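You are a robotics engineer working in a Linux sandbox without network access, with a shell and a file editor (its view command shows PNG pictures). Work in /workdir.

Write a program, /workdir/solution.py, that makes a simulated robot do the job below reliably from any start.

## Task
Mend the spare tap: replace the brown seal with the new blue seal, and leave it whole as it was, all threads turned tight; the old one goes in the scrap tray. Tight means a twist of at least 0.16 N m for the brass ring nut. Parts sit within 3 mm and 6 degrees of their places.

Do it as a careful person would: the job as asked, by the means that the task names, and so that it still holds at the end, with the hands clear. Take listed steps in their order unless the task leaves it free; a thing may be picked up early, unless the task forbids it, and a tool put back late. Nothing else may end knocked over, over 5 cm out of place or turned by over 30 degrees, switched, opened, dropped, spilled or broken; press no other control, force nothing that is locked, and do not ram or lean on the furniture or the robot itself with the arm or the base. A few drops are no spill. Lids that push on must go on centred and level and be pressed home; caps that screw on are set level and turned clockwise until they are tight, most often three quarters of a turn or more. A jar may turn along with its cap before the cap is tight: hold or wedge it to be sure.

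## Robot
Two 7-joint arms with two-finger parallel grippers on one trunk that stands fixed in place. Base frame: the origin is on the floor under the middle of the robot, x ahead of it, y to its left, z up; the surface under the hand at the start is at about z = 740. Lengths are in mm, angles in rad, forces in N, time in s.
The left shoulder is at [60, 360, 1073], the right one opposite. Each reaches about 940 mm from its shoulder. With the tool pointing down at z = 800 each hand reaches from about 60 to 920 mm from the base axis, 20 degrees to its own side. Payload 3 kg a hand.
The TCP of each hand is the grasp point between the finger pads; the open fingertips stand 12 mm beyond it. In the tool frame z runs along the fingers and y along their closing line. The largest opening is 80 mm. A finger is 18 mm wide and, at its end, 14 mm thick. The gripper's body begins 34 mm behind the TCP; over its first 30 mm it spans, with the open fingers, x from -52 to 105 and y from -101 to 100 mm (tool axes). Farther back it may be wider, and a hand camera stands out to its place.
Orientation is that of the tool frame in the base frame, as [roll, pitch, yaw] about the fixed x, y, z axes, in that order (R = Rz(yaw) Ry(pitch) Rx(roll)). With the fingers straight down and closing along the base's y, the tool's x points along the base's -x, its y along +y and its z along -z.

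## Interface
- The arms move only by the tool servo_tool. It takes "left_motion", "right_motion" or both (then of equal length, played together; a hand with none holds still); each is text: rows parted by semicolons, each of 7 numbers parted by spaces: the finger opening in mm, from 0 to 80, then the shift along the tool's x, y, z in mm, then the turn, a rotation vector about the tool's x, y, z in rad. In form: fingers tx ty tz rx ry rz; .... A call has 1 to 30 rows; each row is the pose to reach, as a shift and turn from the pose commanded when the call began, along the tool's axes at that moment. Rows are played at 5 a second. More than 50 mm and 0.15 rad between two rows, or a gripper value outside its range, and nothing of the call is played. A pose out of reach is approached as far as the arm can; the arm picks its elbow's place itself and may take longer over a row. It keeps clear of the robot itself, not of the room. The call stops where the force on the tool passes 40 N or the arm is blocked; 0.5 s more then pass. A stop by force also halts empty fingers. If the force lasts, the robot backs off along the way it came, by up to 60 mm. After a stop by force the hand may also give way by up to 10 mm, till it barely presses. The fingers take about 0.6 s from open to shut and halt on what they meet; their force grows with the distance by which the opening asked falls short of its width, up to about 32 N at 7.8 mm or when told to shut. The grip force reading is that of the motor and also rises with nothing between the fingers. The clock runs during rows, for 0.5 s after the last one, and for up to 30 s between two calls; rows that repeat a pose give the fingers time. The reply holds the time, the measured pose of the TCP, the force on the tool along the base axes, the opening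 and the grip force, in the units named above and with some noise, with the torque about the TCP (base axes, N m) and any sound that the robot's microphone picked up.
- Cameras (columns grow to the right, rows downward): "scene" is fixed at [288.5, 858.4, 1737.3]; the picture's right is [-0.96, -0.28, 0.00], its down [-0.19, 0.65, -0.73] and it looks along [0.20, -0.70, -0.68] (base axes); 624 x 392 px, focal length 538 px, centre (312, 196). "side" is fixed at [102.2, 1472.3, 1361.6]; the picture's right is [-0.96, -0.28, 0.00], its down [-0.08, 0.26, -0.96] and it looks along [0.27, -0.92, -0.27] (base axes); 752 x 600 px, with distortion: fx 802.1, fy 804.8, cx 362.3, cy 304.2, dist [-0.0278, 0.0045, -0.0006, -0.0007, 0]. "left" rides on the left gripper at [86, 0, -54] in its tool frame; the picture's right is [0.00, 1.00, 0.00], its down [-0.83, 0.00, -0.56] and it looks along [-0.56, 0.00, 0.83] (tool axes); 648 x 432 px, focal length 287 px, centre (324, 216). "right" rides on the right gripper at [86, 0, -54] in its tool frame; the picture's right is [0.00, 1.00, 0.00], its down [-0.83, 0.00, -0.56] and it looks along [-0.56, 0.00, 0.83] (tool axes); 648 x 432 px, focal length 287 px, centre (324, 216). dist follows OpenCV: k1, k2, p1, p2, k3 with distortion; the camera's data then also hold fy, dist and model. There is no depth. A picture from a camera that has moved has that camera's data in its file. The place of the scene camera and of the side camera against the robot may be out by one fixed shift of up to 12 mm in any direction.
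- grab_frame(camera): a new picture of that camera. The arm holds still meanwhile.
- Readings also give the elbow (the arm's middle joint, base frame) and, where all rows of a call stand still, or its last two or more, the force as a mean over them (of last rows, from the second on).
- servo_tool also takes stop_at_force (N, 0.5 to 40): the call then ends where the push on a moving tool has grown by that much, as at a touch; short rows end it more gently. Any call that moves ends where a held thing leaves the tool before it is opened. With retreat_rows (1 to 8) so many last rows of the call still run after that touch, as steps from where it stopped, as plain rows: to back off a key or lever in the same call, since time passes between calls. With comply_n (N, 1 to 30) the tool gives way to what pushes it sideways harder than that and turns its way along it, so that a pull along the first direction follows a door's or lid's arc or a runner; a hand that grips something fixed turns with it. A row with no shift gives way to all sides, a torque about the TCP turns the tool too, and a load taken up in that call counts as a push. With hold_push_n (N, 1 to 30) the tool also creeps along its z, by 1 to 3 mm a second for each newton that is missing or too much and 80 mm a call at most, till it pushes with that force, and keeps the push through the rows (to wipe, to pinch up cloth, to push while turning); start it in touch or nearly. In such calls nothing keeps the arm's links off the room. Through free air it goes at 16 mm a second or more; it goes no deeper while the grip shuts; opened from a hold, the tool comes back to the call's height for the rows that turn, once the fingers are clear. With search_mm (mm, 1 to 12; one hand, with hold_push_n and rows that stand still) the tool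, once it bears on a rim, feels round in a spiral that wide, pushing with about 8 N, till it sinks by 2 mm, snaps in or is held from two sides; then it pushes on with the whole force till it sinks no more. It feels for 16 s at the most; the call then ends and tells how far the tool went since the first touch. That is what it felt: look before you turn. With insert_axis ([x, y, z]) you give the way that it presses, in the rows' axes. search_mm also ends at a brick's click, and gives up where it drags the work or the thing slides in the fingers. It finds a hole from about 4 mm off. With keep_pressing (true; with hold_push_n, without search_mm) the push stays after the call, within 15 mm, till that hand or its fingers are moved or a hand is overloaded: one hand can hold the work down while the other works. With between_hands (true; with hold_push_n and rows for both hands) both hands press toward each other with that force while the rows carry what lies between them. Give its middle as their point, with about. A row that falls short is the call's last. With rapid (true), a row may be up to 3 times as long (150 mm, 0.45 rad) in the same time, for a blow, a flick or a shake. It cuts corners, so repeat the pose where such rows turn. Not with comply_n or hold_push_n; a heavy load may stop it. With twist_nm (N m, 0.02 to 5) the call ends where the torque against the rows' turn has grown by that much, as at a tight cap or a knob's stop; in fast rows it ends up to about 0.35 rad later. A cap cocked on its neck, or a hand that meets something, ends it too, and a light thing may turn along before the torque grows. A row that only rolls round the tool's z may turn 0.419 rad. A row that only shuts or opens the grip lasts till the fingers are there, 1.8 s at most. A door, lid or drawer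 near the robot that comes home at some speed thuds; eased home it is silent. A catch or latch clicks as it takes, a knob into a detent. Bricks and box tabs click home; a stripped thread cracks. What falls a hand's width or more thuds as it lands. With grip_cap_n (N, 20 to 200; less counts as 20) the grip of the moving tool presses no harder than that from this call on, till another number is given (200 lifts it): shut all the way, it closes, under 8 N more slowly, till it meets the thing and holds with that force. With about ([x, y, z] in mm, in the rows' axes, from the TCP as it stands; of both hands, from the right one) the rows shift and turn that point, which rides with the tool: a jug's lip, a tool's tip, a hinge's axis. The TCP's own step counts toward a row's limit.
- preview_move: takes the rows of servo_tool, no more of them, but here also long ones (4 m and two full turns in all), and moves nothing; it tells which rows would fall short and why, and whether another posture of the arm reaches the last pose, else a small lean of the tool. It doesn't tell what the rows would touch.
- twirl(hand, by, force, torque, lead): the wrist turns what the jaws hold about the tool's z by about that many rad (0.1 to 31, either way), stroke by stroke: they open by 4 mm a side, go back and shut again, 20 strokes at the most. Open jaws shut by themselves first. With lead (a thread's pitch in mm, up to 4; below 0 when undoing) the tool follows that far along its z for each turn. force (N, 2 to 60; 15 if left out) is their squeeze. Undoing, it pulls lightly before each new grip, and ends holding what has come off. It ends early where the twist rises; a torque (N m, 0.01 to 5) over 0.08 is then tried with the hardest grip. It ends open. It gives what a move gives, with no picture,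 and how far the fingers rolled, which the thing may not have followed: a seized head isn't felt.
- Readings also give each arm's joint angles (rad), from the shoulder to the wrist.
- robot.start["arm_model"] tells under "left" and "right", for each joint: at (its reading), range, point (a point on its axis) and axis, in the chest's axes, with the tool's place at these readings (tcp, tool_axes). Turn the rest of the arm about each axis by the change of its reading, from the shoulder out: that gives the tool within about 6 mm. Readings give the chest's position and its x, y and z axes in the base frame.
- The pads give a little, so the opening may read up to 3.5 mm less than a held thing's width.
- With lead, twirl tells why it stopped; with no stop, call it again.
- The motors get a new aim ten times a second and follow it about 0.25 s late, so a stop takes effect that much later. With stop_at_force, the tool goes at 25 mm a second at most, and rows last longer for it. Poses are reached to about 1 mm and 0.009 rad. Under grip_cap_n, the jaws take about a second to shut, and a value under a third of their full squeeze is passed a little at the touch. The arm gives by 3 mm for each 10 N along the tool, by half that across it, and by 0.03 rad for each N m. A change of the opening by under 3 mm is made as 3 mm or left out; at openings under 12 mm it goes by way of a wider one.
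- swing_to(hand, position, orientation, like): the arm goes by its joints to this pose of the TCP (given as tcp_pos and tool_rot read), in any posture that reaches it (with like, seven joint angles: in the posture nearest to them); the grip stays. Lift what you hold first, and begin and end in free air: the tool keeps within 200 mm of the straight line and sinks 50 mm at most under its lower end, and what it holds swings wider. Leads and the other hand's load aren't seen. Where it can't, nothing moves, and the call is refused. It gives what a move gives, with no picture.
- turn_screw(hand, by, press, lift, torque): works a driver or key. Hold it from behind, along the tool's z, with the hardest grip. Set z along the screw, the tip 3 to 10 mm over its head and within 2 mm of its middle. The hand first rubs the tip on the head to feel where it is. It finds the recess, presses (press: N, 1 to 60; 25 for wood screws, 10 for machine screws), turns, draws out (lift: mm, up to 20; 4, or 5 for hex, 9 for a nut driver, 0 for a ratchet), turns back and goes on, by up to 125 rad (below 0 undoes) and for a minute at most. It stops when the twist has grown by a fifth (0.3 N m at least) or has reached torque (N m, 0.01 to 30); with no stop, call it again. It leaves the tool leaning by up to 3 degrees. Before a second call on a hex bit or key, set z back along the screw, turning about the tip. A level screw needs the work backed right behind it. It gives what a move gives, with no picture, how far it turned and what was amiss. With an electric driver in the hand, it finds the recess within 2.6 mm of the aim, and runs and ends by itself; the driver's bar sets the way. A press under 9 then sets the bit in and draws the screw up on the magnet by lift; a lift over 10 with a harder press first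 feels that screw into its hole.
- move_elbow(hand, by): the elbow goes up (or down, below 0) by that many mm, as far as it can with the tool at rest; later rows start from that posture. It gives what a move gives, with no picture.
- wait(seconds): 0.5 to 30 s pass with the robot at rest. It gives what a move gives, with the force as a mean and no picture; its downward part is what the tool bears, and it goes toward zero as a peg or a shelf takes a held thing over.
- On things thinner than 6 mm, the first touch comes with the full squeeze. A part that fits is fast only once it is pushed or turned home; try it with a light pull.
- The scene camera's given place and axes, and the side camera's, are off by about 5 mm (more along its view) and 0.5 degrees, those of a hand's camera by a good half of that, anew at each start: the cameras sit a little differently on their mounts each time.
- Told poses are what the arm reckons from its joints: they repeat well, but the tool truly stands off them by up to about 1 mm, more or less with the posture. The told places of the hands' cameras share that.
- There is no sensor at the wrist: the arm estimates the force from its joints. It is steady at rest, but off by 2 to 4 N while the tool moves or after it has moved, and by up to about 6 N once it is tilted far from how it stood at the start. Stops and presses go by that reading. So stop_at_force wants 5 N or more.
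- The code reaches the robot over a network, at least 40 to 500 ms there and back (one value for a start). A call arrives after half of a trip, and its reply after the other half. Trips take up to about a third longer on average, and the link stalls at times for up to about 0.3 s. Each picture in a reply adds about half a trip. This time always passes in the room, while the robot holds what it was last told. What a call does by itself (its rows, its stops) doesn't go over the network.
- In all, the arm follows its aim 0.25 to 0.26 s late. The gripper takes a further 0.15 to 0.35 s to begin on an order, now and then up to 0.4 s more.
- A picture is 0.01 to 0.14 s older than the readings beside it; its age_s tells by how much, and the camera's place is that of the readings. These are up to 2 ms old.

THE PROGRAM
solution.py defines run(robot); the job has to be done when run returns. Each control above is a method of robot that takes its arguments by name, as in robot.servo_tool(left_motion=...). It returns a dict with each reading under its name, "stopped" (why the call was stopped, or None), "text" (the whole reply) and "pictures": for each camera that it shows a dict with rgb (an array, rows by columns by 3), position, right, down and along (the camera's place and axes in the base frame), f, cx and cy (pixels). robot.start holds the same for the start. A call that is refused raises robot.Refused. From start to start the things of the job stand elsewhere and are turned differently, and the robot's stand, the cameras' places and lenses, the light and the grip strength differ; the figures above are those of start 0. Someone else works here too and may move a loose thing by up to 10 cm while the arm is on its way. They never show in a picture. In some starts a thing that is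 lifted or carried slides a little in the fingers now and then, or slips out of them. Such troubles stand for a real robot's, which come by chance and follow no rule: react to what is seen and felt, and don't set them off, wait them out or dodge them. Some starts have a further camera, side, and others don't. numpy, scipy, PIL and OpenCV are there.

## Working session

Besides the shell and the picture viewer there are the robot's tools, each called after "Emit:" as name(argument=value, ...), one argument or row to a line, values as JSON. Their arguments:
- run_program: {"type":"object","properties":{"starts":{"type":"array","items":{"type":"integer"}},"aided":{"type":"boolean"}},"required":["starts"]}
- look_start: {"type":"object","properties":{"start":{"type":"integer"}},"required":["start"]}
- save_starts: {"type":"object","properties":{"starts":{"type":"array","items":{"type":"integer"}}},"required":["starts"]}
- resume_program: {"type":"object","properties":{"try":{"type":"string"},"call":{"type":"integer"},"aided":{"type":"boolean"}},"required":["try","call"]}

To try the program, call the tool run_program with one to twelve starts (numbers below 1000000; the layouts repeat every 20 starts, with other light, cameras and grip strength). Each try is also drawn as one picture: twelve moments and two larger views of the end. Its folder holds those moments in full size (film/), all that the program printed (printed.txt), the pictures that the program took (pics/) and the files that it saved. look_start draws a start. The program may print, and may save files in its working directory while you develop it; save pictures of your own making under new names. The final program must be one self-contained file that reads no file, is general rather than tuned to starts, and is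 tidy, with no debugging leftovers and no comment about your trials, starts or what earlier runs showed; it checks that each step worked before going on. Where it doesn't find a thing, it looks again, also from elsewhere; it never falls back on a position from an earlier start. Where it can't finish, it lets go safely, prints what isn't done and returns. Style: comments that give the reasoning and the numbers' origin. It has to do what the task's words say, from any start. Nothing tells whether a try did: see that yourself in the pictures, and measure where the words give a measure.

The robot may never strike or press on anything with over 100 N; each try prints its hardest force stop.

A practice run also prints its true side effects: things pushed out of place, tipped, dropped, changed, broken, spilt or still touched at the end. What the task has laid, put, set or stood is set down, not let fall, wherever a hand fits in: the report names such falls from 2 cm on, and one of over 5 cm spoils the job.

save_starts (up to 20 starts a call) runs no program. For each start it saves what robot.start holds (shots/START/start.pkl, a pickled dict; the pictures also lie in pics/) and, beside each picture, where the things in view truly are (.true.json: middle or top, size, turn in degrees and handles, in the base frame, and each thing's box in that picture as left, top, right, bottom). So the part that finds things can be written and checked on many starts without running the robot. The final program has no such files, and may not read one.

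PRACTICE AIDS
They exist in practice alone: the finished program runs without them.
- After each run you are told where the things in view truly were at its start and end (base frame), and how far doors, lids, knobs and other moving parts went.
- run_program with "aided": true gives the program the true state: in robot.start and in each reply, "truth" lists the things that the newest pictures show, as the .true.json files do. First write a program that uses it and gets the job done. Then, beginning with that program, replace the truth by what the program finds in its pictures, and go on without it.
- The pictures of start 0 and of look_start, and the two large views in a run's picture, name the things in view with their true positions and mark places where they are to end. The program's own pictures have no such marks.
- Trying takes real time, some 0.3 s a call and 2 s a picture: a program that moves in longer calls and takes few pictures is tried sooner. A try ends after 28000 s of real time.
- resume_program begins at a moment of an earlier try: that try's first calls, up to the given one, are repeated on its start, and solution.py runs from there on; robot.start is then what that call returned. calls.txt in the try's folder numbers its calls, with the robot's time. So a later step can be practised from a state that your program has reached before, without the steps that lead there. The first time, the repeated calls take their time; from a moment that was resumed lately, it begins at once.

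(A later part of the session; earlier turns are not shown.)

```bash
cd /workdir && ls && wc -l src/* && cat dev/tr.sh && ls runs 2>/dev/null | tail -20
```

```text
dev
pics
runs
shots
solution.py
src
src_v1
src_v2
src_v3
src_v4
start0
  181 src/a_head.py
  211 src/b_vision.py
  235 src/c_find.py
  279 src/d_hand.py
  779 src/e_job.py
 1685 total
#!/bin/bash
# tr.sh RUN FROM TO : compact trace between two call numbers
awk -v a=$2 -v b=$3 '{n=($1=="##")?$2:$1} n ~ /^[0-9]+$/ {c=n+0} c>=a && c<=b' /workdir/runs/$1*/trace.txt | sed -E "s/[a-z_]+\/([a-z_]+\/[a-z_]+) /\1 /; s/^([0-9]+) ([a-z_]+\/)+([a-z_]+\/[a-z_]+) /\1 \3 /; s/the force on the tool changed.*(\[|$)/TOUCH /; s/ +/ /g; s/\[ /[/g; s/'stop_at_force': /f/; s/ Tz [-0-9.]+//" | cut -c1-${4:-170}
075_start8
076_start36
077_start36
078_start36
079_start40
079_start41
079_start42
079_start43
079_start46
079_start48
080_start44
080_start45
080_start47
080_start49
080_start50
080_start51
080_start52
080_start53
080_start54
080_start55
```

```bash
cd /workdir && cat src/a_head.py src/b_vision.py
```

```text
"""Mend the spare tap: strip it down, swap the brown seal for the blue one, and rebuild it.

From the bottom up the tap is: flange, seal, spout sleeve, slip ring, ring nut, dome and handle.
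All of them are threaded on a brass post, which ends in a thin stem. The right hand does the work;
the left one takes the old seal to the tray, which lies on its side. Things are found with the
hand cameras, and each step is checked by sight, touch, grip width or sound before the next.

Lengths are in mm, forces in N and angles in degrees, unless a name says otherwise.
"""
from collections import namedtuple
from functools import partial

import cv2
import numpy as np
from scipy import ndimage
from scipy.optimize import least_squares
from scipy.spatial import KDTree
from scipy.spatial.transform import Rotation

UP = np.array([0.0, 0.0, 1.0])
FLAT = np.array([1.0, 1.0, 0.0])


def unit(vector):
    return vector / np.linalg.norm(vector)


def level(heading):
    """A level frame whose x points along a heading."""
    return Rotation.from_euler('z', heading, degrees=True).as_matrix()


def leaning(heading, angle):
    """The same frame with its x dipped by an angle."""
    return Rotation.from_euler('ZY', [heading, angle], degrees=True).as_matrix()


def toward(heading):
    return level(heading)[:, 0]


def heading_of(vector):
    return np.degrees(np.arctan2(vector[1], vector[0]))


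def nearest_turn(angle, near, period=360):
    """The angle, give or take whole periods, that lies nearest to another."""
    return near + (angle - near + period / 2) % period - period / 2


def apart(one, other):
    """Distance as seen from above."""
    return np.linalg.norm((one - other) * FLAT, axis=-1)


def at_height(point, z):
    return point * FLAT + z * UP


class Pose(namedtuple('Pose', 'base frame score', defaults=(np.eye(3), 0.0))):
    """The middle of a part's underside, its frame (x along its lever or tube, z along its
    axis), and how well a picture bore that out."""

    @property
    def axis(self):
        return self.frame[:, 2]

    @property
    def heading(self):
        return heading_of(self.frame[:, 0])

    @property
    def lean(self):
        return np.degrees(np.arccos(np.clip(self.axis[2], -1, 1)))

    def at(self, x, y, z):
        """A point that is given in the part's frame."""
        return self.base + self.frame @ [x, y, z]

    def turned(self, point, turn):
        """Turned about a point by a rotation vector in degrees."""
        matrix = Rotation.from_rotvec(turn, degrees=True).as_matrix()
        return Pose(point + matrix @ (self.base - point), matrix @ self.frame)


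class Trouble(Exception):
    """A step did not work; it may be tried again."""


class Slip(Trouble):
    """A part has left the fingers at this pose."""

    def __init__(self, part, pose):
        super().__init__(f'the {part.name} slipped out of the fingers')
        self.part, self.pose = part, pose


# --------------------------------------------------------------------------
# The tap and its bench. These are the parts' own sizes, not their places.
# --------------------------------------------------------------------------

TABLE = 740.0               # given by the task
BLOCK_TOP = TABLE + 35      # the tap's wooden block, 145 along the lever and 100 across
POST_TOP, POST_RADIUS = TABLE + 115, 20
STEM_TOP = TABLE + 143      # the stem is 8 thick
PEG_PLATE = TABLE + 12      # the spout's parking peg is as thick as the post ...
PEG_TOP = TABLE + 46        # ... and stands on a plate of 110 by 80
RAILS = TABLE + 12          # the rest that the new seal comes on
TRAY_FLOOR, TRAY_RIM, TRAY_SIZE = TABLE + 4, TABLE + 22, (100, 130)
CLEAR = TABLE + 205         # at this height of the TCP any held part passes over the stem
HIGH = CLEAR + 60           # for swings by the joints, which may sag by 50
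PITCH = 1.5                 # of the nut's thread, which is three turns long

# circles: radius, height over the underside, and the arc that can be seen (0 faces the camera).
# rods: straight edges (radius 0) or tubes, from one point to another in the part's frame.
# mouths: radius and height of openings that are seen only from the top (1) or the underside (-1).
Shape = namedtuple('Shape', 'circles rods mouths', defaults=((), ()))


def on_side(radius, height, rods=(), mouths=()):
    """The looks of a cylinder that lies on its side: two rims and the flanks between them."""
    rims = [(radius, 0, 0, 75), (radius, height, 0, 75)]
    return Shape(rims, [((0, 0, 0), (0, 0, height), radius), *rods], mouths)


# Blue over red is about 0.3 on brass and wood, 0.9 on chrome and white plastic and 2 to 9 on the
# new seal; the old one is brown with pale scale. The limits leave room for a colour cast.
BRASS, GREY, BLUE, MOTTLED = (0, 0.62), (0.55, 1.6), (1.6, np.inf), (0, 1.2)

# seat: height of the underside on the finished tap; slack: how far above that it may come to
# rest before it is pushed or turned home; hold: height of the TCP over the underside; width: what
# the grip reads; face: radius and height of a circle on its top that shows its colour; shape,
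# below, beside: its looks upright, upside down and on its side (a ring needs only the first).
Part = namedtuple('Part', 'name seat slack hold width colour face shape below beside',
                  defaults=(None, None))

LEVER = [((30, side, 24.2), (85, side, 33.6), 0) for side in (-8, 8)]
LEVER_EDGE = [((24, 7, 20.5), (56, 7, 26), 2.7), ((58, 7, 26.3), (90, 7, 31.8), 2.7)]
TUBE = [((35, 0, 30.3), (140, 0, 68), 9.5)]

HANDLE = Part(
    'handle', TABLE + 129, 4, 19, 37.5, GREY, (11, 28),
    Shape([(5.75, 28, 0, 180), (16, 28, 0, 180), (19, 24.75, 30, 180)], LEVER),
    Shape([(19, 0, 0, 180), (4.8, 0, 0, 180)], LEVER), on_side(19, 26, LEVER_EDGE))
DOME = Part(
    'dome', TABLE + 104, 3.5, 16, 56.2, GREY, (16, 24),
    Shape([(26, 21.5, 0, 180), (7.5, 24.4, 0, 180), (28.5, 0, 0, 60)]),
    Shape([(28.5, 0, 0, 180), (26, 0, 0, 180), (7.5, 21, 60, 180)]),
    on_side(28, 22, mouths=[(7.5, 24.4, 1), (26, 0, -1)]))
NUT = Part(
    'ring nut', TABLE + 104, 7.5, 16, 48.8, BRASS, (17, 17),
    Shape([(24.5, 17.2, 0, 180), (9, 16.6, 0, 180), (24.8, 0, 0, 60)]),
    Shape([(24.8, 0, 0, 180), (20.5, 0, 0, 180), (9, 12, 0, 180)]),
    on_side(24.8, 17, mouths=[(9, 17, 1), (20.5, 0, -1)]))
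SPOUT = Part(
    'spout', TABLE + 59, 2.5, 40, 18.7, GREY, (23.5, 37),
    Shape([(25.5, 35.5, 0, 180), (21.7, 36, 0, 180), (20.7, 35, 0, 180)], TUBE),
    Shape([(25.5, 0, 0, 180), (21, 0, 0, 180)], TUBE), on_side(25.5, 37, TUBE * 2))
SLIP_RING = Part('slip ring', TABLE + 96, 6, 14, 49.5, GREY, (23, 8), Shape(
    [(25, 8, 0, 180), (21, 8, 0, 180), (25.5, 0.5, 0, 60), (21, 0.5, 130, 180)]))
NEW_SEAL = Part('blue seal', TABLE + 51, 2, 14, 49.5, BLUE, (23.3, 8), SLIP_RING.shape)
# The old seal's top hardly stands out from the wood, so it is known by its dark flanks.
OLD_SEAL = NEW_SEAL._replace(name='brown seal', colour=MOTTLED, shape=Shape(
    [(25.3, 8, 0, 100), (21, 8, 80, 180), (25.3, 2.5, 0, 60), (21, 2.5, 120, 180)]))
SEALS = (OLD_SEAL, NEW_SEAL)
SQUASHED = 22.7             # what the grip reads on a seal with nothing inside it
LEVER_WIDTH = 15            # and on the handle's lever
TUBE_GRIP = 62              # the spout is held this far out, where its tube clears the block

ASKEW, TOPPLED = 12, 35     # leans beyond which a part is not lying flat, or not standing at all

PLATE = [(-35, -39.5, 12), (75, -39.5, 12), (75, 39.5, 12), (-35, 39.5, 12)]
PEG = Shape([(17.1, 46, 0, 180)], [(PLATE[k - 1], PLATE[k], 0) for k in range(4)])

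# What the hand camera sees down the held sleeve: the far side of its lower rim, which shows its
# tilt (counted twice, being short), and the top of the peg or the post, measured from the table.
HELD_SPOUT = SPOUT.shape._replace(circles=SPOUT.shape.circles + [(20.7, 1, 120, 180)] * 2)
PEG_END = Shape([(17.1, 46, 60, 180)])
POST_END = Shape([(14, 116, 60, 180), (19.5, 115.5, 90, 180)])


# --------------------------------------------------------------------------
# Vision: every part is round, so it is found by fitting its circular edges.
# --------------------------------------------------------------------------

FINE, COARSE = 0.8, 1.6     # blur in px for measuring an edge and for finding it
EDGE_FLOOR = 0.3            # gradients below this are wood grain or noise
GRID_LIMIT = 30000          # poses per search, about half a second
SEEN = 0.4                  # a part in plain view scores 0.5 to 0.9, bare wood under 0.3
GLIMPSED = 0.3              # enough for a closer look, or with a colour that nothing else has
PLAIN = 0.55                # no other posture will beat a fit as good as this


class View:
    """One picture of a hand camera, with the camera's corrected pose."""

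    def __init__(self, picture, shift, mount):
        self.rgb = np.asarray(picture['rgb'], np.float32)
        self.focal = float(picture['f'])
        self.centre = np.array([picture['cx'], picture['cy']]) - 0.5
        self.told_eye = np.array(picture['position'], float)
        self.told_frame = np.array([picture[k] for k in ('right', 'down', 'along')], float)
        self.fields = {}
        self.post = None                # the middle of the top of a post that hides things
        self.place(shift, mount)

    def place(self, shift, mount):
        """shift: told camera place against the TCP readings (base axes);
        mount: how the camera sits off its mount (3 mm values, 3 rad values)."""
        self.eye = self.told_eye - shift + mount[:3] @ self.told_frame
        self.frame = Rotation.from_rotvec(mount[3:]).as_matrix().T @ self.told_frame

    def project(self, points):
        local = (np.asarray(points, float) - self.eye) @ self.frame.T
        return self.centre + self.focal * local[..., :2] / np.maximum(local[..., 2:], 1.0)

    def on_level(self, pixels, z):
        """Where the rays of these pixels meet the height z."""
        flat = (np.asarray(pixels, float) - self.centre) / self.focal
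        rays = flat @ self.frame[:2] + self.frame[2]
        return self.eye + rays * (z - self.eye[2]) / np.minimum(rays[..., 2:], -1e-3)

    def shows(self, points):
        """Which points are in the picture, and not behind the post."""
        pixels = self.project(points)
        inside = np.all((pixels > 1) & (pixels < np.array(self.rgb.shape[1::-1]) - 2), axis=-1)
        if self.post is None:
            return inside
        rays, gaps = self.eye - points, self.post - points
        nearest = (gaps * rays)[..., :2].sum(-1) / (rays[..., :2] ** 2).sum(-1)
        share = np.clip(nearest, 0, gaps[..., 2] / rays[..., 2])
        return inside & ((share < 0) | (apart(gaps, share[..., None] * rays) > POST_RADIUS))

    def edges(self, blur):
        """Colour gradient as (cos 2a, sin 2a, 1) * strength, so that its sign does not matter."""
        if blur not in self.fields:
            soft = cv2.GaussianBlur(np.sqrt(self.rgb + 8), (0, 0), blur)
            gx, gy = cv2.Sobel(soft, -1, 1, 0) / 8, cv2.Sobel(soft, -1, 0, 1) / 8
            xx, yy, xy = (gx * gx).mean(2), (gy * gy).mean(2), (gx * gy).mean(2)
            self.fields[blur] = np.dstack([xx - yy, 2 * xy, xx + yy])
        return self.fields[blur]

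    def crossing(self, points, tangents):
        """Pixels of points on an edge, and the edge's normals in the picture."""
        pixels = self.project(points)
        along = self.project(points + 0.1 * tangents) - pixels
        along /= np.linalg.norm(along, axis=-1, keepdims=True) + 1e-9
        return pixels, along[..., ::-1] * [1, -1]

    def support(self, points, tangents, blur=FINE, floor=EDGE_FLOOR):
        """Per point: 1 on a clear edge of the right direction, 0 on a blank, -1 on one across."""
        pixels, normals = self.crossing(points, tangents)
        field = sample(self.edges(blur), pixels)
        return across(field, normals) / (field[..., 2] + floor ** 2)

    def nearest_edge(self, pixels, normals, reach):
        """Per point: the distance in pixels to the best edge along its normal, and its merit."""
        steps = np.arange(-reach - 0.5, reach + 0.6, 0.5)
        field = sample(self.edges(FINE), pixels[:, None] + steps[:, None] * normals[:, None])
        power = np.sqrt(np.maximum(across(field, normals[:, None]), 0))
        before, here, after = power[:, :-2], power[:, 1:-1], power[:, 2:]
        merit = ((here >= before) & (here > after)) * here / (here + EDGE_FLOOR)
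        merit /= 1 + (steps[1:-1] / reach) ** 2
        vertex = 0.25 * (before - after) / np.minimum(before - 2 * here + after, -1e-6)
        best = np.arange(len(merit)), merit.argmax(1)
        return np.c_[steps[1:-1][best[1]] + np.clip(vertex[best], -0.25, 0.25), merit[best]]

    def colour(self, points):
        return np.median(sample(self.rgb, self.project(points[self.shows(points)])), axis=0)


def sample(image, pixels):
    """Bilinear look-up for any array of pixels (remap wants them as a small 2-D grid)."""
    flat = pixels.reshape(-1, 2).astype(np.float32)
    grid = np.vstack([flat, np.zeros((1024 - len(flat) % 1024, 2), np.float32)])
    values = cv2.remap(image, grid.reshape(-1, 1024, 2), None, cv2.INTER_LINEAR)
    return values.reshape(-1, image.shape[2])[:len(flat)].reshape(*pixels.shape[:-1], -1)


def across(field, normals):
    nx, ny = normals[..., 0], normals[..., 1]
    return field[..., 0] * (nx * nx - ny * ny) + field[..., 1] * 2 * nx * ny


def outline(shape, pose, eye):
    """Points (from the pose's base) and tangents of the edges that an eye there sees, and
    whether each point follows a spin about the axis: circles look the same at any spin."""
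    axis, eye = pose.axis, eye - pose.base
    near = unit(np.cross(axis, np.cross(eye, axis)) + 1e-6 * pose.frame[:, 0])
    side = np.cross(axis, near)
    points, tangents, spins = [], [], []
    mouths = [(radius, height, 0, 180) for radius, height, end in shape.mouths
              if end * unit(eye - height * axis) @ axis > 0.2]
    for radius, height, first, last in shape.circles + mouths:
        count = max(3, round((last - first) / 180 * (8 + 0.8 * radius)))
        half = np.radians(first + (last - first) * (np.arange(count) + 0.5) / count)
        angle = np.r_[half, -half][:, None]
        points.append(radius * (np.cos(angle) * near + np.sin(angle) * side) + height * axis)
        tangents.append(np.cos(angle) * side - np.sin(angle) * near)
        spins.append(np.zeros(2 * count))
    # All parts are symmetric in y; on one that lies on its side, y is counted upward.
    frame = pose.frame * [1, np.copysign(1, pose.frame[2, 1]), 1]
    for start, end, radius in shape.rods:
        start, end = frame @ start, frame @ end
        flank = radius * unit(np.cross(end - start, eye - start))
        for offset in (flank, -flank) if radius else (0,):
            points.append(np.linspace(start, end, 14) + offset)
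            tangents.append(np.tile(unit(end - start), (14, 1)))
            spins.append(np.ones(14))
    return np.vstack(points), np.vstack(tangents), np.concatenate(spins)


def fit(views, shape, guess, spread, along=np.eye(3), about=None, accept=None):
    """Fit a shape to one or more views; None if no pose passes accept.

    spread holds six half-ranges: shifts along the columns of `along` (mm), tilts about the
    first two columns of `about` (the same, unless given) and a spin about the shape's own axis
    (degrees). A grid over them finds the likely poses, the best few are drawn onto the edges by
    least squares, and the one with most support is returned.
    """
    spread, about = np.array(spread, float), along if about is None else about
    models = [(view, *outline(shape, guess, view.eye)) for view in views]
    pivot = guess.axis * np.mean([circle[1] for circle in shape.circles] or 0)

    def tilts(states):
        return Rotation.from_rotvec(np.radians(states[:, 3:5]) @ about[:, :2].T).as_matrix()

    def turned(states, vectors, spins):
        angle = np.radians(states[:, 5, None, None]) * spins[:, None]
        if spread[5]:
            round_axis = np.cross(guess.axis, vectors)
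            vectors = (vectors + np.sin(angle) * round_axis
                       + (1 - np.cos(angle)) * np.cross(guess.axis, round_axis))
        return vectors @ tilts(states).transpose(0, 2, 1)

    def moved(states, points, spins):
        shifts = guess.base + pivot + states[:, :3] @ along.T
        return turned(states, points - pivot, spins) + shifts[:, None]

    def support(states, blur, floor, every=1):
        total = 0
        for view, *model in models:
            points, tangents, spins = (values[::every] for values in model)
            where = moved(states, points, spins)
            shown = view.shows(where)
            marks = shown * view.support(where, turned(states, tangents, spins), blur, floor)
            total += marks.sum(1) / np.maximum(shown.sum(1), 0.7 * len(points))
        return total / len(models)

    def slopes(view, points, tangents, spins, state):
        """Pixels and normals of the outline, and how fast it moves across with each value."""
        where = moved(state[None], points, spins)[0]
        pixels, normals = view.crossing(where, turned(state[None], tangents, spins)[0])
        motion = view.project(moved(state + 0.1 * np.eye(6), points, spins)) - pixels
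        return pixels, normals, 10 * (view.shows(where) * (motion * normals).sum(-1)).T

    def refine(state):
        stiffness = np.diag(1 / np.maximum(spread, 1e-3) ** 2)
        for reach in (3, 2, 1.5, 1.5):
            rows = []
            for model in models:
                pixels, normals, slope = slopes(*model, state)
                rows.append(np.c_[slope, model[0].nearest_edge(pixels, normals, reach)])
            rows = np.vstack(rows)
            slope, miss, merit, step = rows[:, :6], rows[:, 6], rows[:, 7], np.zeros(6)
            for _ in range(4):
                weight = 0.3 * merit / (1 + ((miss - slope @ step) / 0.8) ** 2)
                step = np.linalg.solve(slope.T @ (slope * weight[:, None]) + stiffness,
                                       slope.T @ (weight * miss) - stiffness @ state)
            state = state + step
        return state

    def pose_of(state, score):
        spin = Rotation.from_rotvec(np.radians(state[5]) * guess.axis).as_matrix()
        return Pose(moved(state[None], np.zeros((1, 3)), np.zeros(1))[0, 0],
                    tilts(state[None])[0] @ spin @ guess.frame, score)

    # Grid steps move the outline by about 2 px, the width of a blurred edge.
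    speeds = [np.sqrt((slopes(*model, np.zeros(6))[2] ** 2).mean(0)) for model in models]
    steps = spread * np.max(speeds, axis=0) / 2.0
    while np.prod(2 * np.round(steps) + 1) > GRID_LIMIT:
        steps *= 0.93
    ticks = [np.linspace(-half, half, 2 * count + 1) if count else [0.0]
             for half, count in zip(spread, np.round(steps).astype(int))]
    grid = np.stack(np.meshgrid(*ticks, indexing='ij'), -1)
    states = grid.reshape(-1, 6)
    scores = np.concatenate([support(states[k:k + 4000], COARSE, EDGE_FLOOR / 2, 2)
                             for k in range(0, len(states), 4000)]).reshape(grid.shape[:-1])
    peaks = np.flatnonzero(scores == ndimage.maximum_filter(scores, 3))
    states = np.array([refine(states[k]) for k in peaks[np.argsort(-scores.flat[peaks])[:10]]])
    poses = map(pose_of, states, support(states, FINE, EDGE_FLOOR))
    return max(filter(accept, poses), key=lambda pose: pose.score, default=None)
```

```bash
cd /workdir && cat src/c_find.py src/d_hand.py
```

```text
def confirm(view, shape, belief, spread, along=np.eye(3), trust=1.5):
    """The believed pose, unless the picture clearly speaks for another one within spread.

    Dead reckoning from the last grip is finer than a fit (about 1 mm and 2 degrees), so it is
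    kept while the fit stays within trust (mm, and twice as many degrees) of it.
    """
    near = fit([view], shape, belief, np.minimum(spread, 1), along)
    wide = fit([view], shape, belief, spread, along)
    seen = wide if wide.score > near.score + 0.06 else near
    turn = np.degrees(Rotation.from_matrix(seen.frame @ belief.frame.T).magnitude())
    if seen.score < SEEN or max(np.linalg.norm(seen.base - belief.base), turn / 2) < trust:
        return belief._replace(score=seen.score)
    return seen


def best(poses, least=SEEN):
    return max((pose for pose in poses if pose and pose.score > least),
               key=lambda pose: pose.score, default=None)


def with_heading(views, part, pose, spread=180):
    """The pose, spun so that the part's lever or tube lies on the edges in the views."""
    spun = fit(views, Shape([], part.shape.rods), pose, (0, 0, 0, 0, 0, spread))
    return pose._replace(frame=spun.frame)


def circle(radius, count=36):
    angles = np.arange(count) * 2 * np.pi / count
    return radius * np.c_[np.cos(angles), np.sin(angles), np.zeros(count)]


def has_colour(view, part, pose):
    face = pose.base + (circle(part.face[0]) + part.face[1] * UP) @ pose.frame.T
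    if view.shows(face).mean() < 0.4:
        return False
    red, _, blue = view.colour(face)
    return part.colour[0] <= blue / (red + 1) < part.colour[1]


def tints(view):
    """Masks of the red and the blue pixels; the green terms keep orange wood out of the red."""
    red, green, blue = np.moveaxis(cv2.GaussianBlur(view.rgb, (0, 0), 0.7), 2, 0)
    total = red + green + blue + 30
    return ((red - 1.5 * green - np.maximum(green - blue, 0)) / total > 0.07,
            (blue - red) / total > 0.14)


def blobs(mask, least):
    """The pixels (column, row) of each patch of a mask with at least so many."""
    count, labels, stats, _ = cv2.connectedComponentsWithStats(mask.astype(np.uint8))
    return [np.argwhere(labels == k)[:, ::-1] for k in range(1, count) if stats[k, 4] >= least]


def new_edges(view, before):
    """Mask of the edges that an earlier view from the same pose lacks; shadows are too soft to
    count. The arm misses that pose by a pixel or two, which moves the bench but not the fingers."""
    pixels = np.dstack(np.indices(view.rgb.shape[:2])[::-1])
    old = cv2.dilate(before.edges(FINE), np.ones((3, 3)))
    bench = 2 * sample(old, before.project(view.on_level(pixels, TABLE)))
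    fingers = 0.6 * cv2.dilate(old, np.ones((7, 7)))
    mask = view.edges(FINE)[..., 2] > np.maximum(bench, fingers)[..., 2] + EDGE_FLOOR ** 2 / 2
    return ndimage.binary_opening(mask, np.ones((2, 2)))


def patches(mask, least):
    """The middles of the groups of at least so many pixels that lie close together in a mask."""
    groups = [blob[mask[blob[:, 1], blob[:, 0]] > 0]
              for blob in blobs(cv2.dilate(mask, np.ones((9, 9))), least)]
    return [group.mean(0) for group in groups if len(group) >= least]


def find_handle(view, z):
    """The handle with its underside at height z, by the half red, half blue dot on its top."""
    top = z + HANDLE.face[1]
    reds, blues = ([(view.on_level(blob.mean(0), top), len(blob)) for blob in blobs(mask, 6)]
                   for mask in tints(view))
    # The halves' middles lie 5 apart, and the lever points square to the line between them.
    guesses = [Pose(at_height((red + blue) / 2, z), level(heading_of(red - blue) - 90))
               for red, red_area in reds for blue, blue_area in blues
               if 2.5 < apart(red, blue) < 9 and 0.25 < red_area / blue_area < 4]
    # The distance is left free while fitting, as an uncalibrated camera may be 8 off along its view.
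    rays = [Rotation.align_vectors([guess.base + HANDLE.face[1] * UP - view.eye], [UP])[0]
            for guess in guesses]
    pose = best(fit([view], Shape(HANDLE.shape.circles), guess, (2, 2, 8, 0, 0, 0), ray.as_matrix())
                for guess, ray in zip(guesses, rays))
    return pose and pose._replace(
        base=at_height(view.on_level(view.project(pose.base + HANDLE.face[1] * UP), top), z))


def postures(part):
    """The ways in which a part may have come to lie, in groups, the likeliest first: the shape
    that it then shows, its frame, and the three turns that a fit has to allow for."""
    def all_round(shape, roll, pitch, turns):
        return [(shape, frame, turns) for frame in Rotation.from_euler(
            'ZYX', [(heading, pitch, roll) for heading in range(0, 360, 30)], True).as_matrix()]

    ends = [(Shape(shape.circles), roll) for shape, roll in ((part.shape, 0), (part.below, 180))
            if shape]
    if part is SPOUT:
        # Either way up, it rests on its sleeve and on the end of its tube; one may lie higher.
        yield all_round(part.shape, 0, 17, (8, 8, 15)) + all_round(part.below, 180, -14, (8, 8, 15))
        yield [each for pitch in (0, 30) for each in all_round(part.shape, 0, pitch, (10, 8, 15))]
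    else:
        yield [all_round(shape, roll, 0, (5, 5, 0))[0] for shape, roll in ends]
    if part.beside:
        # On its side, a lever or tube dips by about 6 degrees to touch the table.
        sides = [(90, 6), (-90, 6)] if part.shape.rods else [(90, 0)]
        yield [each for side in sides for each in all_round(part.beside, *side, (3, 15, 3))]
    # Propped on something, it may lean by any angle.
    yield [each for shape, roll in ends for lean in (25, 55)
           for each in all_round(shape, roll + lean, 0, (15, 15, 0))]


def looks(part, pose):
    """The shape that a part shows from above in this pose."""
    if part.beside and pose.lean > 70:
        return part.beside if pose.lean < 110 else part.below
    return part.shape


def find_lying(views, part, middle, spread, along, allowed):
    """The best fit of a part in any posture, with its middle within spread of a point."""
    def accept(pose):
        likely = pose.lean > 70 or any(has_colour(view, part, pose) for view in views)
        return likely and allowed(pose)

    found = Pose(middle)
    for group in postures(part):
        for shape, frame, turns in group:
            guess = Pose(middle - part.face[1] / 2 * frame[:, 2], frame)
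            pose = fit(views, shape, guess, (*spread, *turns), along, frame, accept)
            if pose and pose.score > found.score - 0.15:
                if part.shape.rods and not shape.rods:
                    pose = with_heading(views, part, pose)
                pose = fit(views, looks(part, pose), pose, (2, 2, 2, 3, 3, 3), accept=accept)
                if pose and part.shape.rods:
                    # Any ring would pass for the round end, so the lever or tube has to show too.
                    rods = fit(views, Shape([], looks(part, pose).rods[-1:]), pose, (1, 1, 1, 0, 0, 0))
                    pose = pose._replace(score=min(pose.score, rods.score + 0.2))
                found = pose if pose and pose.score > found.score else found
        if found.score > PLAIN:
            break
    return found


def overhang(part):
    """How far the middle of a part's length is from its axis."""
    return max((end[0] for _, end, _ in part.shape.rods), default=0) / 2


def sight_box(view, point, reach):
    """The middle, spread and axes of a search round a line of sight. One view does not tell
    whether a thing lies on the table or on the block, so the search spans both heights."""
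    middle = view.on_level(view.project(point), TABLE + 28)
    ray = view.eye - middle
    return middle, (reach, reach, 24), np.c_[np.eye(3)[:, :2], ray / ray[2]]


def find_from_afar(view, part, place, allowed):
    """The likeliest pose of a part that has been sighted at a place."""
    box = sight_box(view, place, 25 + 1.3 * overhang(part))
    return best([find_lying([view], part, *box, allowed)], GLIMPSED)


def settled(pose, floor):
    """A pose that is nearly flat on a level face, made exact."""
    if pose.lean > ASKEW / 2 or abs(floor - pose.base[2]) > 5:
        return pose
    return Pose(at_height(pose.base, floor), level(pose.heading), pose.score)


def find_on_post(views, part, foot, top):
    """A part on an upright post, anywhere from its foot to its top, or hanging askew on its rim."""
    def accept(pose):
        # Seen edge-on, a circle would fit any straight line.
        return (apart(pose.at(0, 0, part.face[1] / 2), foot) < POST_RADIUS - 2
                and pose.base[2] > foot[2] - 3
                and all(unit(view.eye - pose.base) @ pose.axis > 0.25
                        and has_colour(view, part, pose) for view in views))

    rim = at_height(foot, min(top, POST_TOP))
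    for view in views:
        view.post = rim
    circles, span = Shape(part.shape.circles), (top - foot[2]) / 2
    poses = [fit(views, circles, Pose(foot + span * UP), (1, 1, span, 4, 4, 0), accept=accept)]
    poses += [fit(views, circles, Pose(np.maximum(rim, foot) + 3 * UP, leaning(heading, 28)),
                  (12, 12, 12, 16, 16, 0), about=level(heading), accept=accept)
              for heading in range(0, 360, 45)]
    if part.shape.rods:
        poses = [fit(views, part.shape, with_heading(views, part, pose), (1, 1, 3, 3, 3, 3),
                     accept=accept) for pose in poses if pose]
    return best(poses, GLIMPSED if part is NEW_SEAL else SEEN)


def find_tray(view):
    """The middle of the red patch that has the tray's size, or None."""
    for blob in sorted(blobs(tints(view)[0], 800), key=len, reverse=True):
        rim = view.on_level(blob, TRAY_RIM)[:, :2].astype(np.float32)
        middle, sides, _ = cv2.minAreaRect(rim)
        if np.allclose(sorted(sides), TRAY_SIZE, atol=16):
            return np.array([*middle, TRAY_FLOOR])
    return None


def clutter(view, spot):
    """The share of the table round a spot that shows edges stronger than wood grain."""
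    points = spot + np.vstack([circle(radius, 2 * radius) for radius in range(5, 56, 5)])
    strength = sample(view.edges(COARSE), view.project(points))[:, 2]
    return np.mean((strength > EDGE_FLOOR ** 2) | ~view.shows(points))


def calibrate(views, shift, guess):
    """The tap's axis and the camera's mount error, from views of the handle from several sides.

    A mount error turns with the hand and the handle does not, which tells the two apart.
    """
    dot = HANDLE.face[1] * UP
    sightings = [(view, find_handle(view, HANDLE.seat)) for view in views]
    sightings = [(view, view.project(pose.base + dot)) for view, pose in sightings
                 if pose and apart(pose.base, guess) < 25]
    if len(sightings) < len(views) - 2:
        raise Trouble('the handle cannot be made out from all sides')

    def misses(values):
        for view, _ in sightings:
            view.place(shift, values[2:])
        point = np.array([*values[:2], HANDLE.seat]) + dot
        pixels = [(view.project(point) - pixel) / 0.7 for view, pixel in sightings]
        # The task puts the mount error at about 3 mm (more along the view) and a quarter degree.
        return np.r_[np.concatenate(pixels), values[2:] / [2.5, 2.5, 5, 0.004, 0.004, 0.004]]

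    values = least_squares(misses, np.r_[guess[:2], np.zeros(6)], x_scale=[1] * 5 + [0.003] * 3).x
    return np.array([*values[:2], 0.0]), values[2:]


# --------------------------------------------------------------------------
# Motion: absolute moves on top of servo_tool's relative rows.
# --------------------------------------------------------------------------

FINGERS_DOWN = np.diag([-1.0, 1.0, -1.0])
CAMERA = np.array([86.2, 0.0, -54.0])           # in the tool frame, from the task
CAMERA_LOOKS = np.array([-0.562, 0.0, 0.827])
AT_TCP = np.zeros(3)
MID_YAW = 72                                    # the right wrist turns from about -110 to 255
LOST_TOUCH = 'left the tool'                    # in the reason why a call stopped
REACH = 780                                     # from above the shoulder, with the fingers down
EASY_YAWS = -95, 150                            # from the arm's heading; beyond, the elbow swings out


def attitude(yaw, roll, tilt):
    """Tool axes. The fingers close along the heading yaw + 90 and the camera stands toward
    yaw + 180; a positive tilt raises the camera and points the fingers that way."""
    return Rotation.from_euler('ZXY', [yaw, roll, tilt], degrees=True).as_matrix() @ FINGERS_DOWN


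class Hand:
    """One arm. aim and angles (yaw, roll, tilt) track the pose that it was last told."""

    def __init__(self, robot, side):
        self.robot, self.side, self.reply = robot, side, robot.start
        self.shoulder = np.array([60.0, 360.0 if side == 'left' else -360.0, 0.0])
        self.opening = min(self.gap, 80.0)
        self.load = None                # (part, its pose in the tool frame)
        self.widths = ()                # what the grip may read while the part is in it
        self.snaps = 0
        self.shifts, self.mount = [], np.zeros(6)
        self.angles = np.zeros(3)
        self.adopt()

    def reading(self, name):
        return np.array(self.reply[f'{self.side}_{name}'], float)

    @property
    def at(self):
        return self.reading('tcp_pos')

    @property
    def axes(self):
        return Rotation.from_euler('xyz', self.reading('tool_rot')).as_matrix()

    @property
    def gap(self):
        return float(self.reading('finger_gap'))

    @property
    def shift(self):
        return np.median(self.shifts, axis=0)

    @property
    def held(self):
        """Where the part in the fingers is now."""
        pose = self.load[1]
        return Pose(self.at + self.axes @ pose.base, self.axes @ pose.frame, pose.score)

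    def azimuth(self, point):
        return heading_of(point - self.shoulder)

    def easy_yaws(self, point, yaws):
        """Those of these yaws that the wrist takes at a point without the elbow's help."""
        low, high = self.azimuth(point) + np.array(EASY_YAWS)
        yaws = [nearest_turn(yaw, (low + high) / 2) for yaw in yaws]
        return [yaw for yaw in yaws if low <= yaw <= high]

    def within(self, point, reach):
        """The point, drawn in toward the shoulder as far as needed."""
        way = (point - self.shoulder) * FLAT
        return point - way * max(0, 1 - reach / np.linalg.norm(way))

    def hold(self, part, pose):
        """Note a part's pose in the fingers; they centre it along their closing line."""
        base = self.axes.T @ (pose.base - self.at)
        if part is not SPOUT:
            base[1] = 0
        self.load = part, Pose(base, self.axes.T @ pose.frame, pose.score)
        self.widths = (part.width, SQUASHED) if part in SEALS else (self.gap,)

    def centred(self, point):
        """A point, shifted level onto the middle between the fingers."""
        closing = self.axes[:, 1] * FLAT
        return point + closing * ((self.at - point) @ closing)

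    def measured_angles(self):
        """The yaw is counted on past half a turn, so that the wrist never winds up."""
        angles = Rotation.from_matrix(self.axes @ FINGERS_DOWN).as_euler('ZXY', degrees=True)
        angles[0] = nearest_turn(angles[0], self.angles[0])
        return angles

    def adopt(self):
        """After a stop, or a call that moves by itself, the arm is told to stay where it is."""
        self.aim, self.angles = self.at, self.measured_angles()

    def call(self, tool, **arguments):
        """Call the robot, listen, and notice a lost load; tells why it stopped, or ''."""
        try:
            self.reply = getattr(self.robot, tool)(**arguments)
        except self.robot.Refused as refusal:
            raise Trouble(f'the robot refused a move ({refusal})') from refusal
        self.snaps += any('snap' in line for line in self.reply['text'].splitlines()
                          if line.startswith('heard'))
        stopped = self.reply['stopped'] or ''
        if LOST_TOUCH in stopped:
            self.adopt()
        if self.load and (LOST_TOUCH in stopped or self.gap < 10):
            # A seal also loses touch for a moment as it squashes. Shutting anew tells which it was.
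            load, self.load = self.load, None
            self.fingers(0)
            self.load = load
            if not any(abs(self.gap - width) < 3 for width in self.widths):
                slip, self.load = Slip(load[0], self.held), None
                raise slip
        return stopped

    def play(self, rows, **options):
        text = '; '.join(' '.join(f'{value:.4f}' for value in (self.opening, *row)) for row in rows)
        return self.call('servo_tool', **{f'{self.side}_motion': text}, **options)

    def go(self, target=None, yaw=None, roll=None, tilt=None, point=AT_TCP, step=35, turn=7.5,
           rest=0, **options):
        """Take a point of the tool straight to a target; False if the move was stopped.

        step and turn are per row, within the limits of 50 mm and 0.15 rad. A call has at most
        22 rows of motion, which keeps its rotation vectors under half a turn.
        """
        def aimed():
            return self.aim + attitude(*self.angles) @ point

        target = aimed() if target is None else target
        goal = np.array([old if new is None else new
                         for old, new in zip(self.angles, (yaw, roll, tilt))])
        while True:
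            axes, way, swing = attitude(*self.angles), target - aimed(), goal - self.angles
            count = int(np.ceil(max(np.linalg.norm(way) / step, np.linalg.norm(swing) / turn, 1)))
            shares = np.arange(1, min(count, 22) + 1) / count
            angles = [self.angles + swing * share for share in shares]
            places = [aimed() + way * share - attitude(*each) @ point
                      for share, each in zip(shares, angles)]
            rows = [[*axes.T @ (place - self.aim),
                     *Rotation.from_matrix(axes.T @ attitude(*each)).as_rotvec()]
                    for place, each in zip(places, angles)]
            stopped = self.play(rows + rows[-1:] * rest, **options)
            if LOST_TOUCH in stopped:
                continue
            if stopped:
                if 'stop_at_force' in options and np.linalg.norm(swing) < 1 < np.linalg.norm(way):
                    self.aim = self.aim + unit(way) * ((self.at - self.aim) @ unit(way))
                else:
                    self.adopt()
                return False
            self.aim, self.angles = places[-1], angles[-1]
            if count <= 22:
                return True

    def travel(self, target=None, yaw=None, roll=None, tilt=None, **options):
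        """A move through free air, which has to arrive."""
        if not self.go(target, yaw, roll, tilt, **options):
            raise Trouble(f'the {self.side} hand met something on its way')
        miss, askew = self.at - self.aim, self.measured_angles() - self.angles
        if np.linalg.norm(miss) > 8 or np.abs(askew).max() > 4:
            self.adopt()
            raise Trouble(f'the {self.side} hand cannot reach its goal')
        # The arm scatters by about 0.7 mm and 0.3 degrees; the rest is drift in the tracking.
        self.aim = self.aim + miss * max(0, 1 - 0.7 / (np.linalg.norm(miss) + 1e-6))
        self.angles = self.angles + askew - np.clip(askew, -0.3, 0.3)

    def swing(self, target, yaw, tilt, point=AT_TCP):
        """Travel high up by the joints, into the posture nearest to that of the start.

        Rows let the elbow creep sideways with each turn of the hand, until goals are out of reach.
        """
        self.rise(HIGH)
        axes = attitude(yaw, 0, tilt)
        self.call('swing_to', hand=self.side, position=(target - axes @ point).tolist(),
                  orientation=Rotation.from_matrix(axes).as_euler('xyz').tolist(),
                  like=list(self.robot.start[f'{self.side}_joint angles']))
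        self.angles[0] = yaw
        self.adopt()
        self.travel(target, yaw, 0, tilt, point=point)

    def rise(self, z):
        if self.aim[2] < z:
            self.go(at_height(self.aim, z), step=20)

    def feel(self, z, enough=None, force=6, step=3):
        """Go up or down toward z until a touch, and tell the height reached.

        The force estimate jumps by a few N in motion, so a touch short of `enough` only
        counts once it has been felt twice in the same place.
        """
        enough, way = z if enough is None else enough, np.sign(z - self.aim[2])
        for _ in range(6):
            before = self.at[2]
            if (self.go(at_height(self.aim, z), step=step, stop_at_force=force)
                    or way * (self.at[2] - enough) >= 0 or abs(self.at[2] - before) < 1.5):
                break
        return self.at[2]

    def search(self, push):
        """Let the arm feel round for the hole that the held part has just missed."""
        self.play([np.zeros(6)] * 5, hold_push_n=push, search_mm=4)
        self.adopt()

    def fingers(self, opening):
        """Open (letting go) or shut the fingers, and tell the gap."""
        self.opening = opening
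        if opening:
            self.load = None
        self.go(rest=2)
        return self.gap

    def view(self):
        """A picture. The told camera place and the TCP readings differ by a fixed shift."""
        picture = self.robot.grab_frame(camera=self.side)['pictures'][self.side]
        self.shifts.append(np.array(picture['position']) - self.at - self.axes @ CAMERA)
        return View(picture, self.shift, self.mount)

    def look_at(self, target, distance, yaw, tilt=0):
        self.travel(target, yaw, 0, tilt, point=CAMERA + distance * CAMERA_LOOKS, turn=6, step=25)
        return self.view()

    def look_down(self, place, yaw):
        """A wide view from 250 over the table, as near to a place as is easy to reach."""
        self.rise(CLEAR)
        self.travel(at_height(self.within(place, REACH - 80), TABLE + 250), yaw, 0, 22)
        return self.view()

    def look_round(self, target, turn=0):
        """Two slanting views from either side of the arm, with the fingers above the stem."""
        self.rise(CLEAR)
        height, views = max(target[2] + 150, STEM_TOP + 95) - target[2], []
        for side in (turn - 55, turn + 55):
            eye = target + height * (UP - 0.6 * toward(self.azimuth(target) + side))
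            eye = self.within(eye, REACH - 80)
            slant = np.degrees(np.arcsin(-CAMERA_LOOKS[0]) - np.arctan2(apart(eye, target), height))
            self.travel(eye, heading_of(target - eye), 0, slant, point=CAMERA, turn=6, step=25)
            views.append(self.view())
        return views

    def check_load(self):
        """See whether the held part has slid: a few mm, or a few degrees about the pads."""
        part = self.load[0]
        if self.gap < part.width - 5:           # a squashed seal is no circle
            return
        view, belief, along = self.view(), self.held, level(self.angles[0])
        if part is SPOUT:
            # It turns in the pads at a light touch, but it fills the picture.
            seen = fit([view], HELD_SPOUT, belief, (4, 1.5, 6, 2, 8, 0), along)
            if seen.score < SEEN:
                seen = best(fit([view], HELD_SPOUT, belief.turned(self.at, angle * along[:, 1]),
                                (4, 1.5, 6, 2, 8, 0), along) for angle in (-8, 8, 16, 24, 32))
            self.hold(part, seen or belief)
        else:
            spread = (4, 1.5, 6, 2, 8, 8 if part.shape.rods else 0)
            self.hold(part, confirm(view, part.shape, belief, spread, along))

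    def carry(self, target, heading=None, **options):
        """Take the held part's underside to a target, upright."""
        self.travel(target, *self.righting(heading), point=self.load[1].base, **options)

    def lower(self, z, enough=None, force=6):
        """Feel the held part's underside down toward z, and tell the height that it reached."""
        depth = self.at[2] - self.held.base[2]
        return self.feel(z + depth, (z if enough is None else enough) + depth, force) - depth

    def righting(self, heading=None):
        """The yaw, roll and tilt that set the held part upright, and toward a heading if given."""
        pose = self.load[1]
        x, y, z = FINGERS_DOWN @ pose.axis
        roll, tilt = np.degrees([np.arctan2(y, np.hypot(x, z)), np.arctan2(-x, z)])
        if heading is None:
            return self.angles[0], roll, tilt
        yaw = heading - heading_of(attitude(0, roll, tilt) @ pose.frame[:, 0])
        return nearest_turn(yaw, MID_YAW), roll, tilt
```

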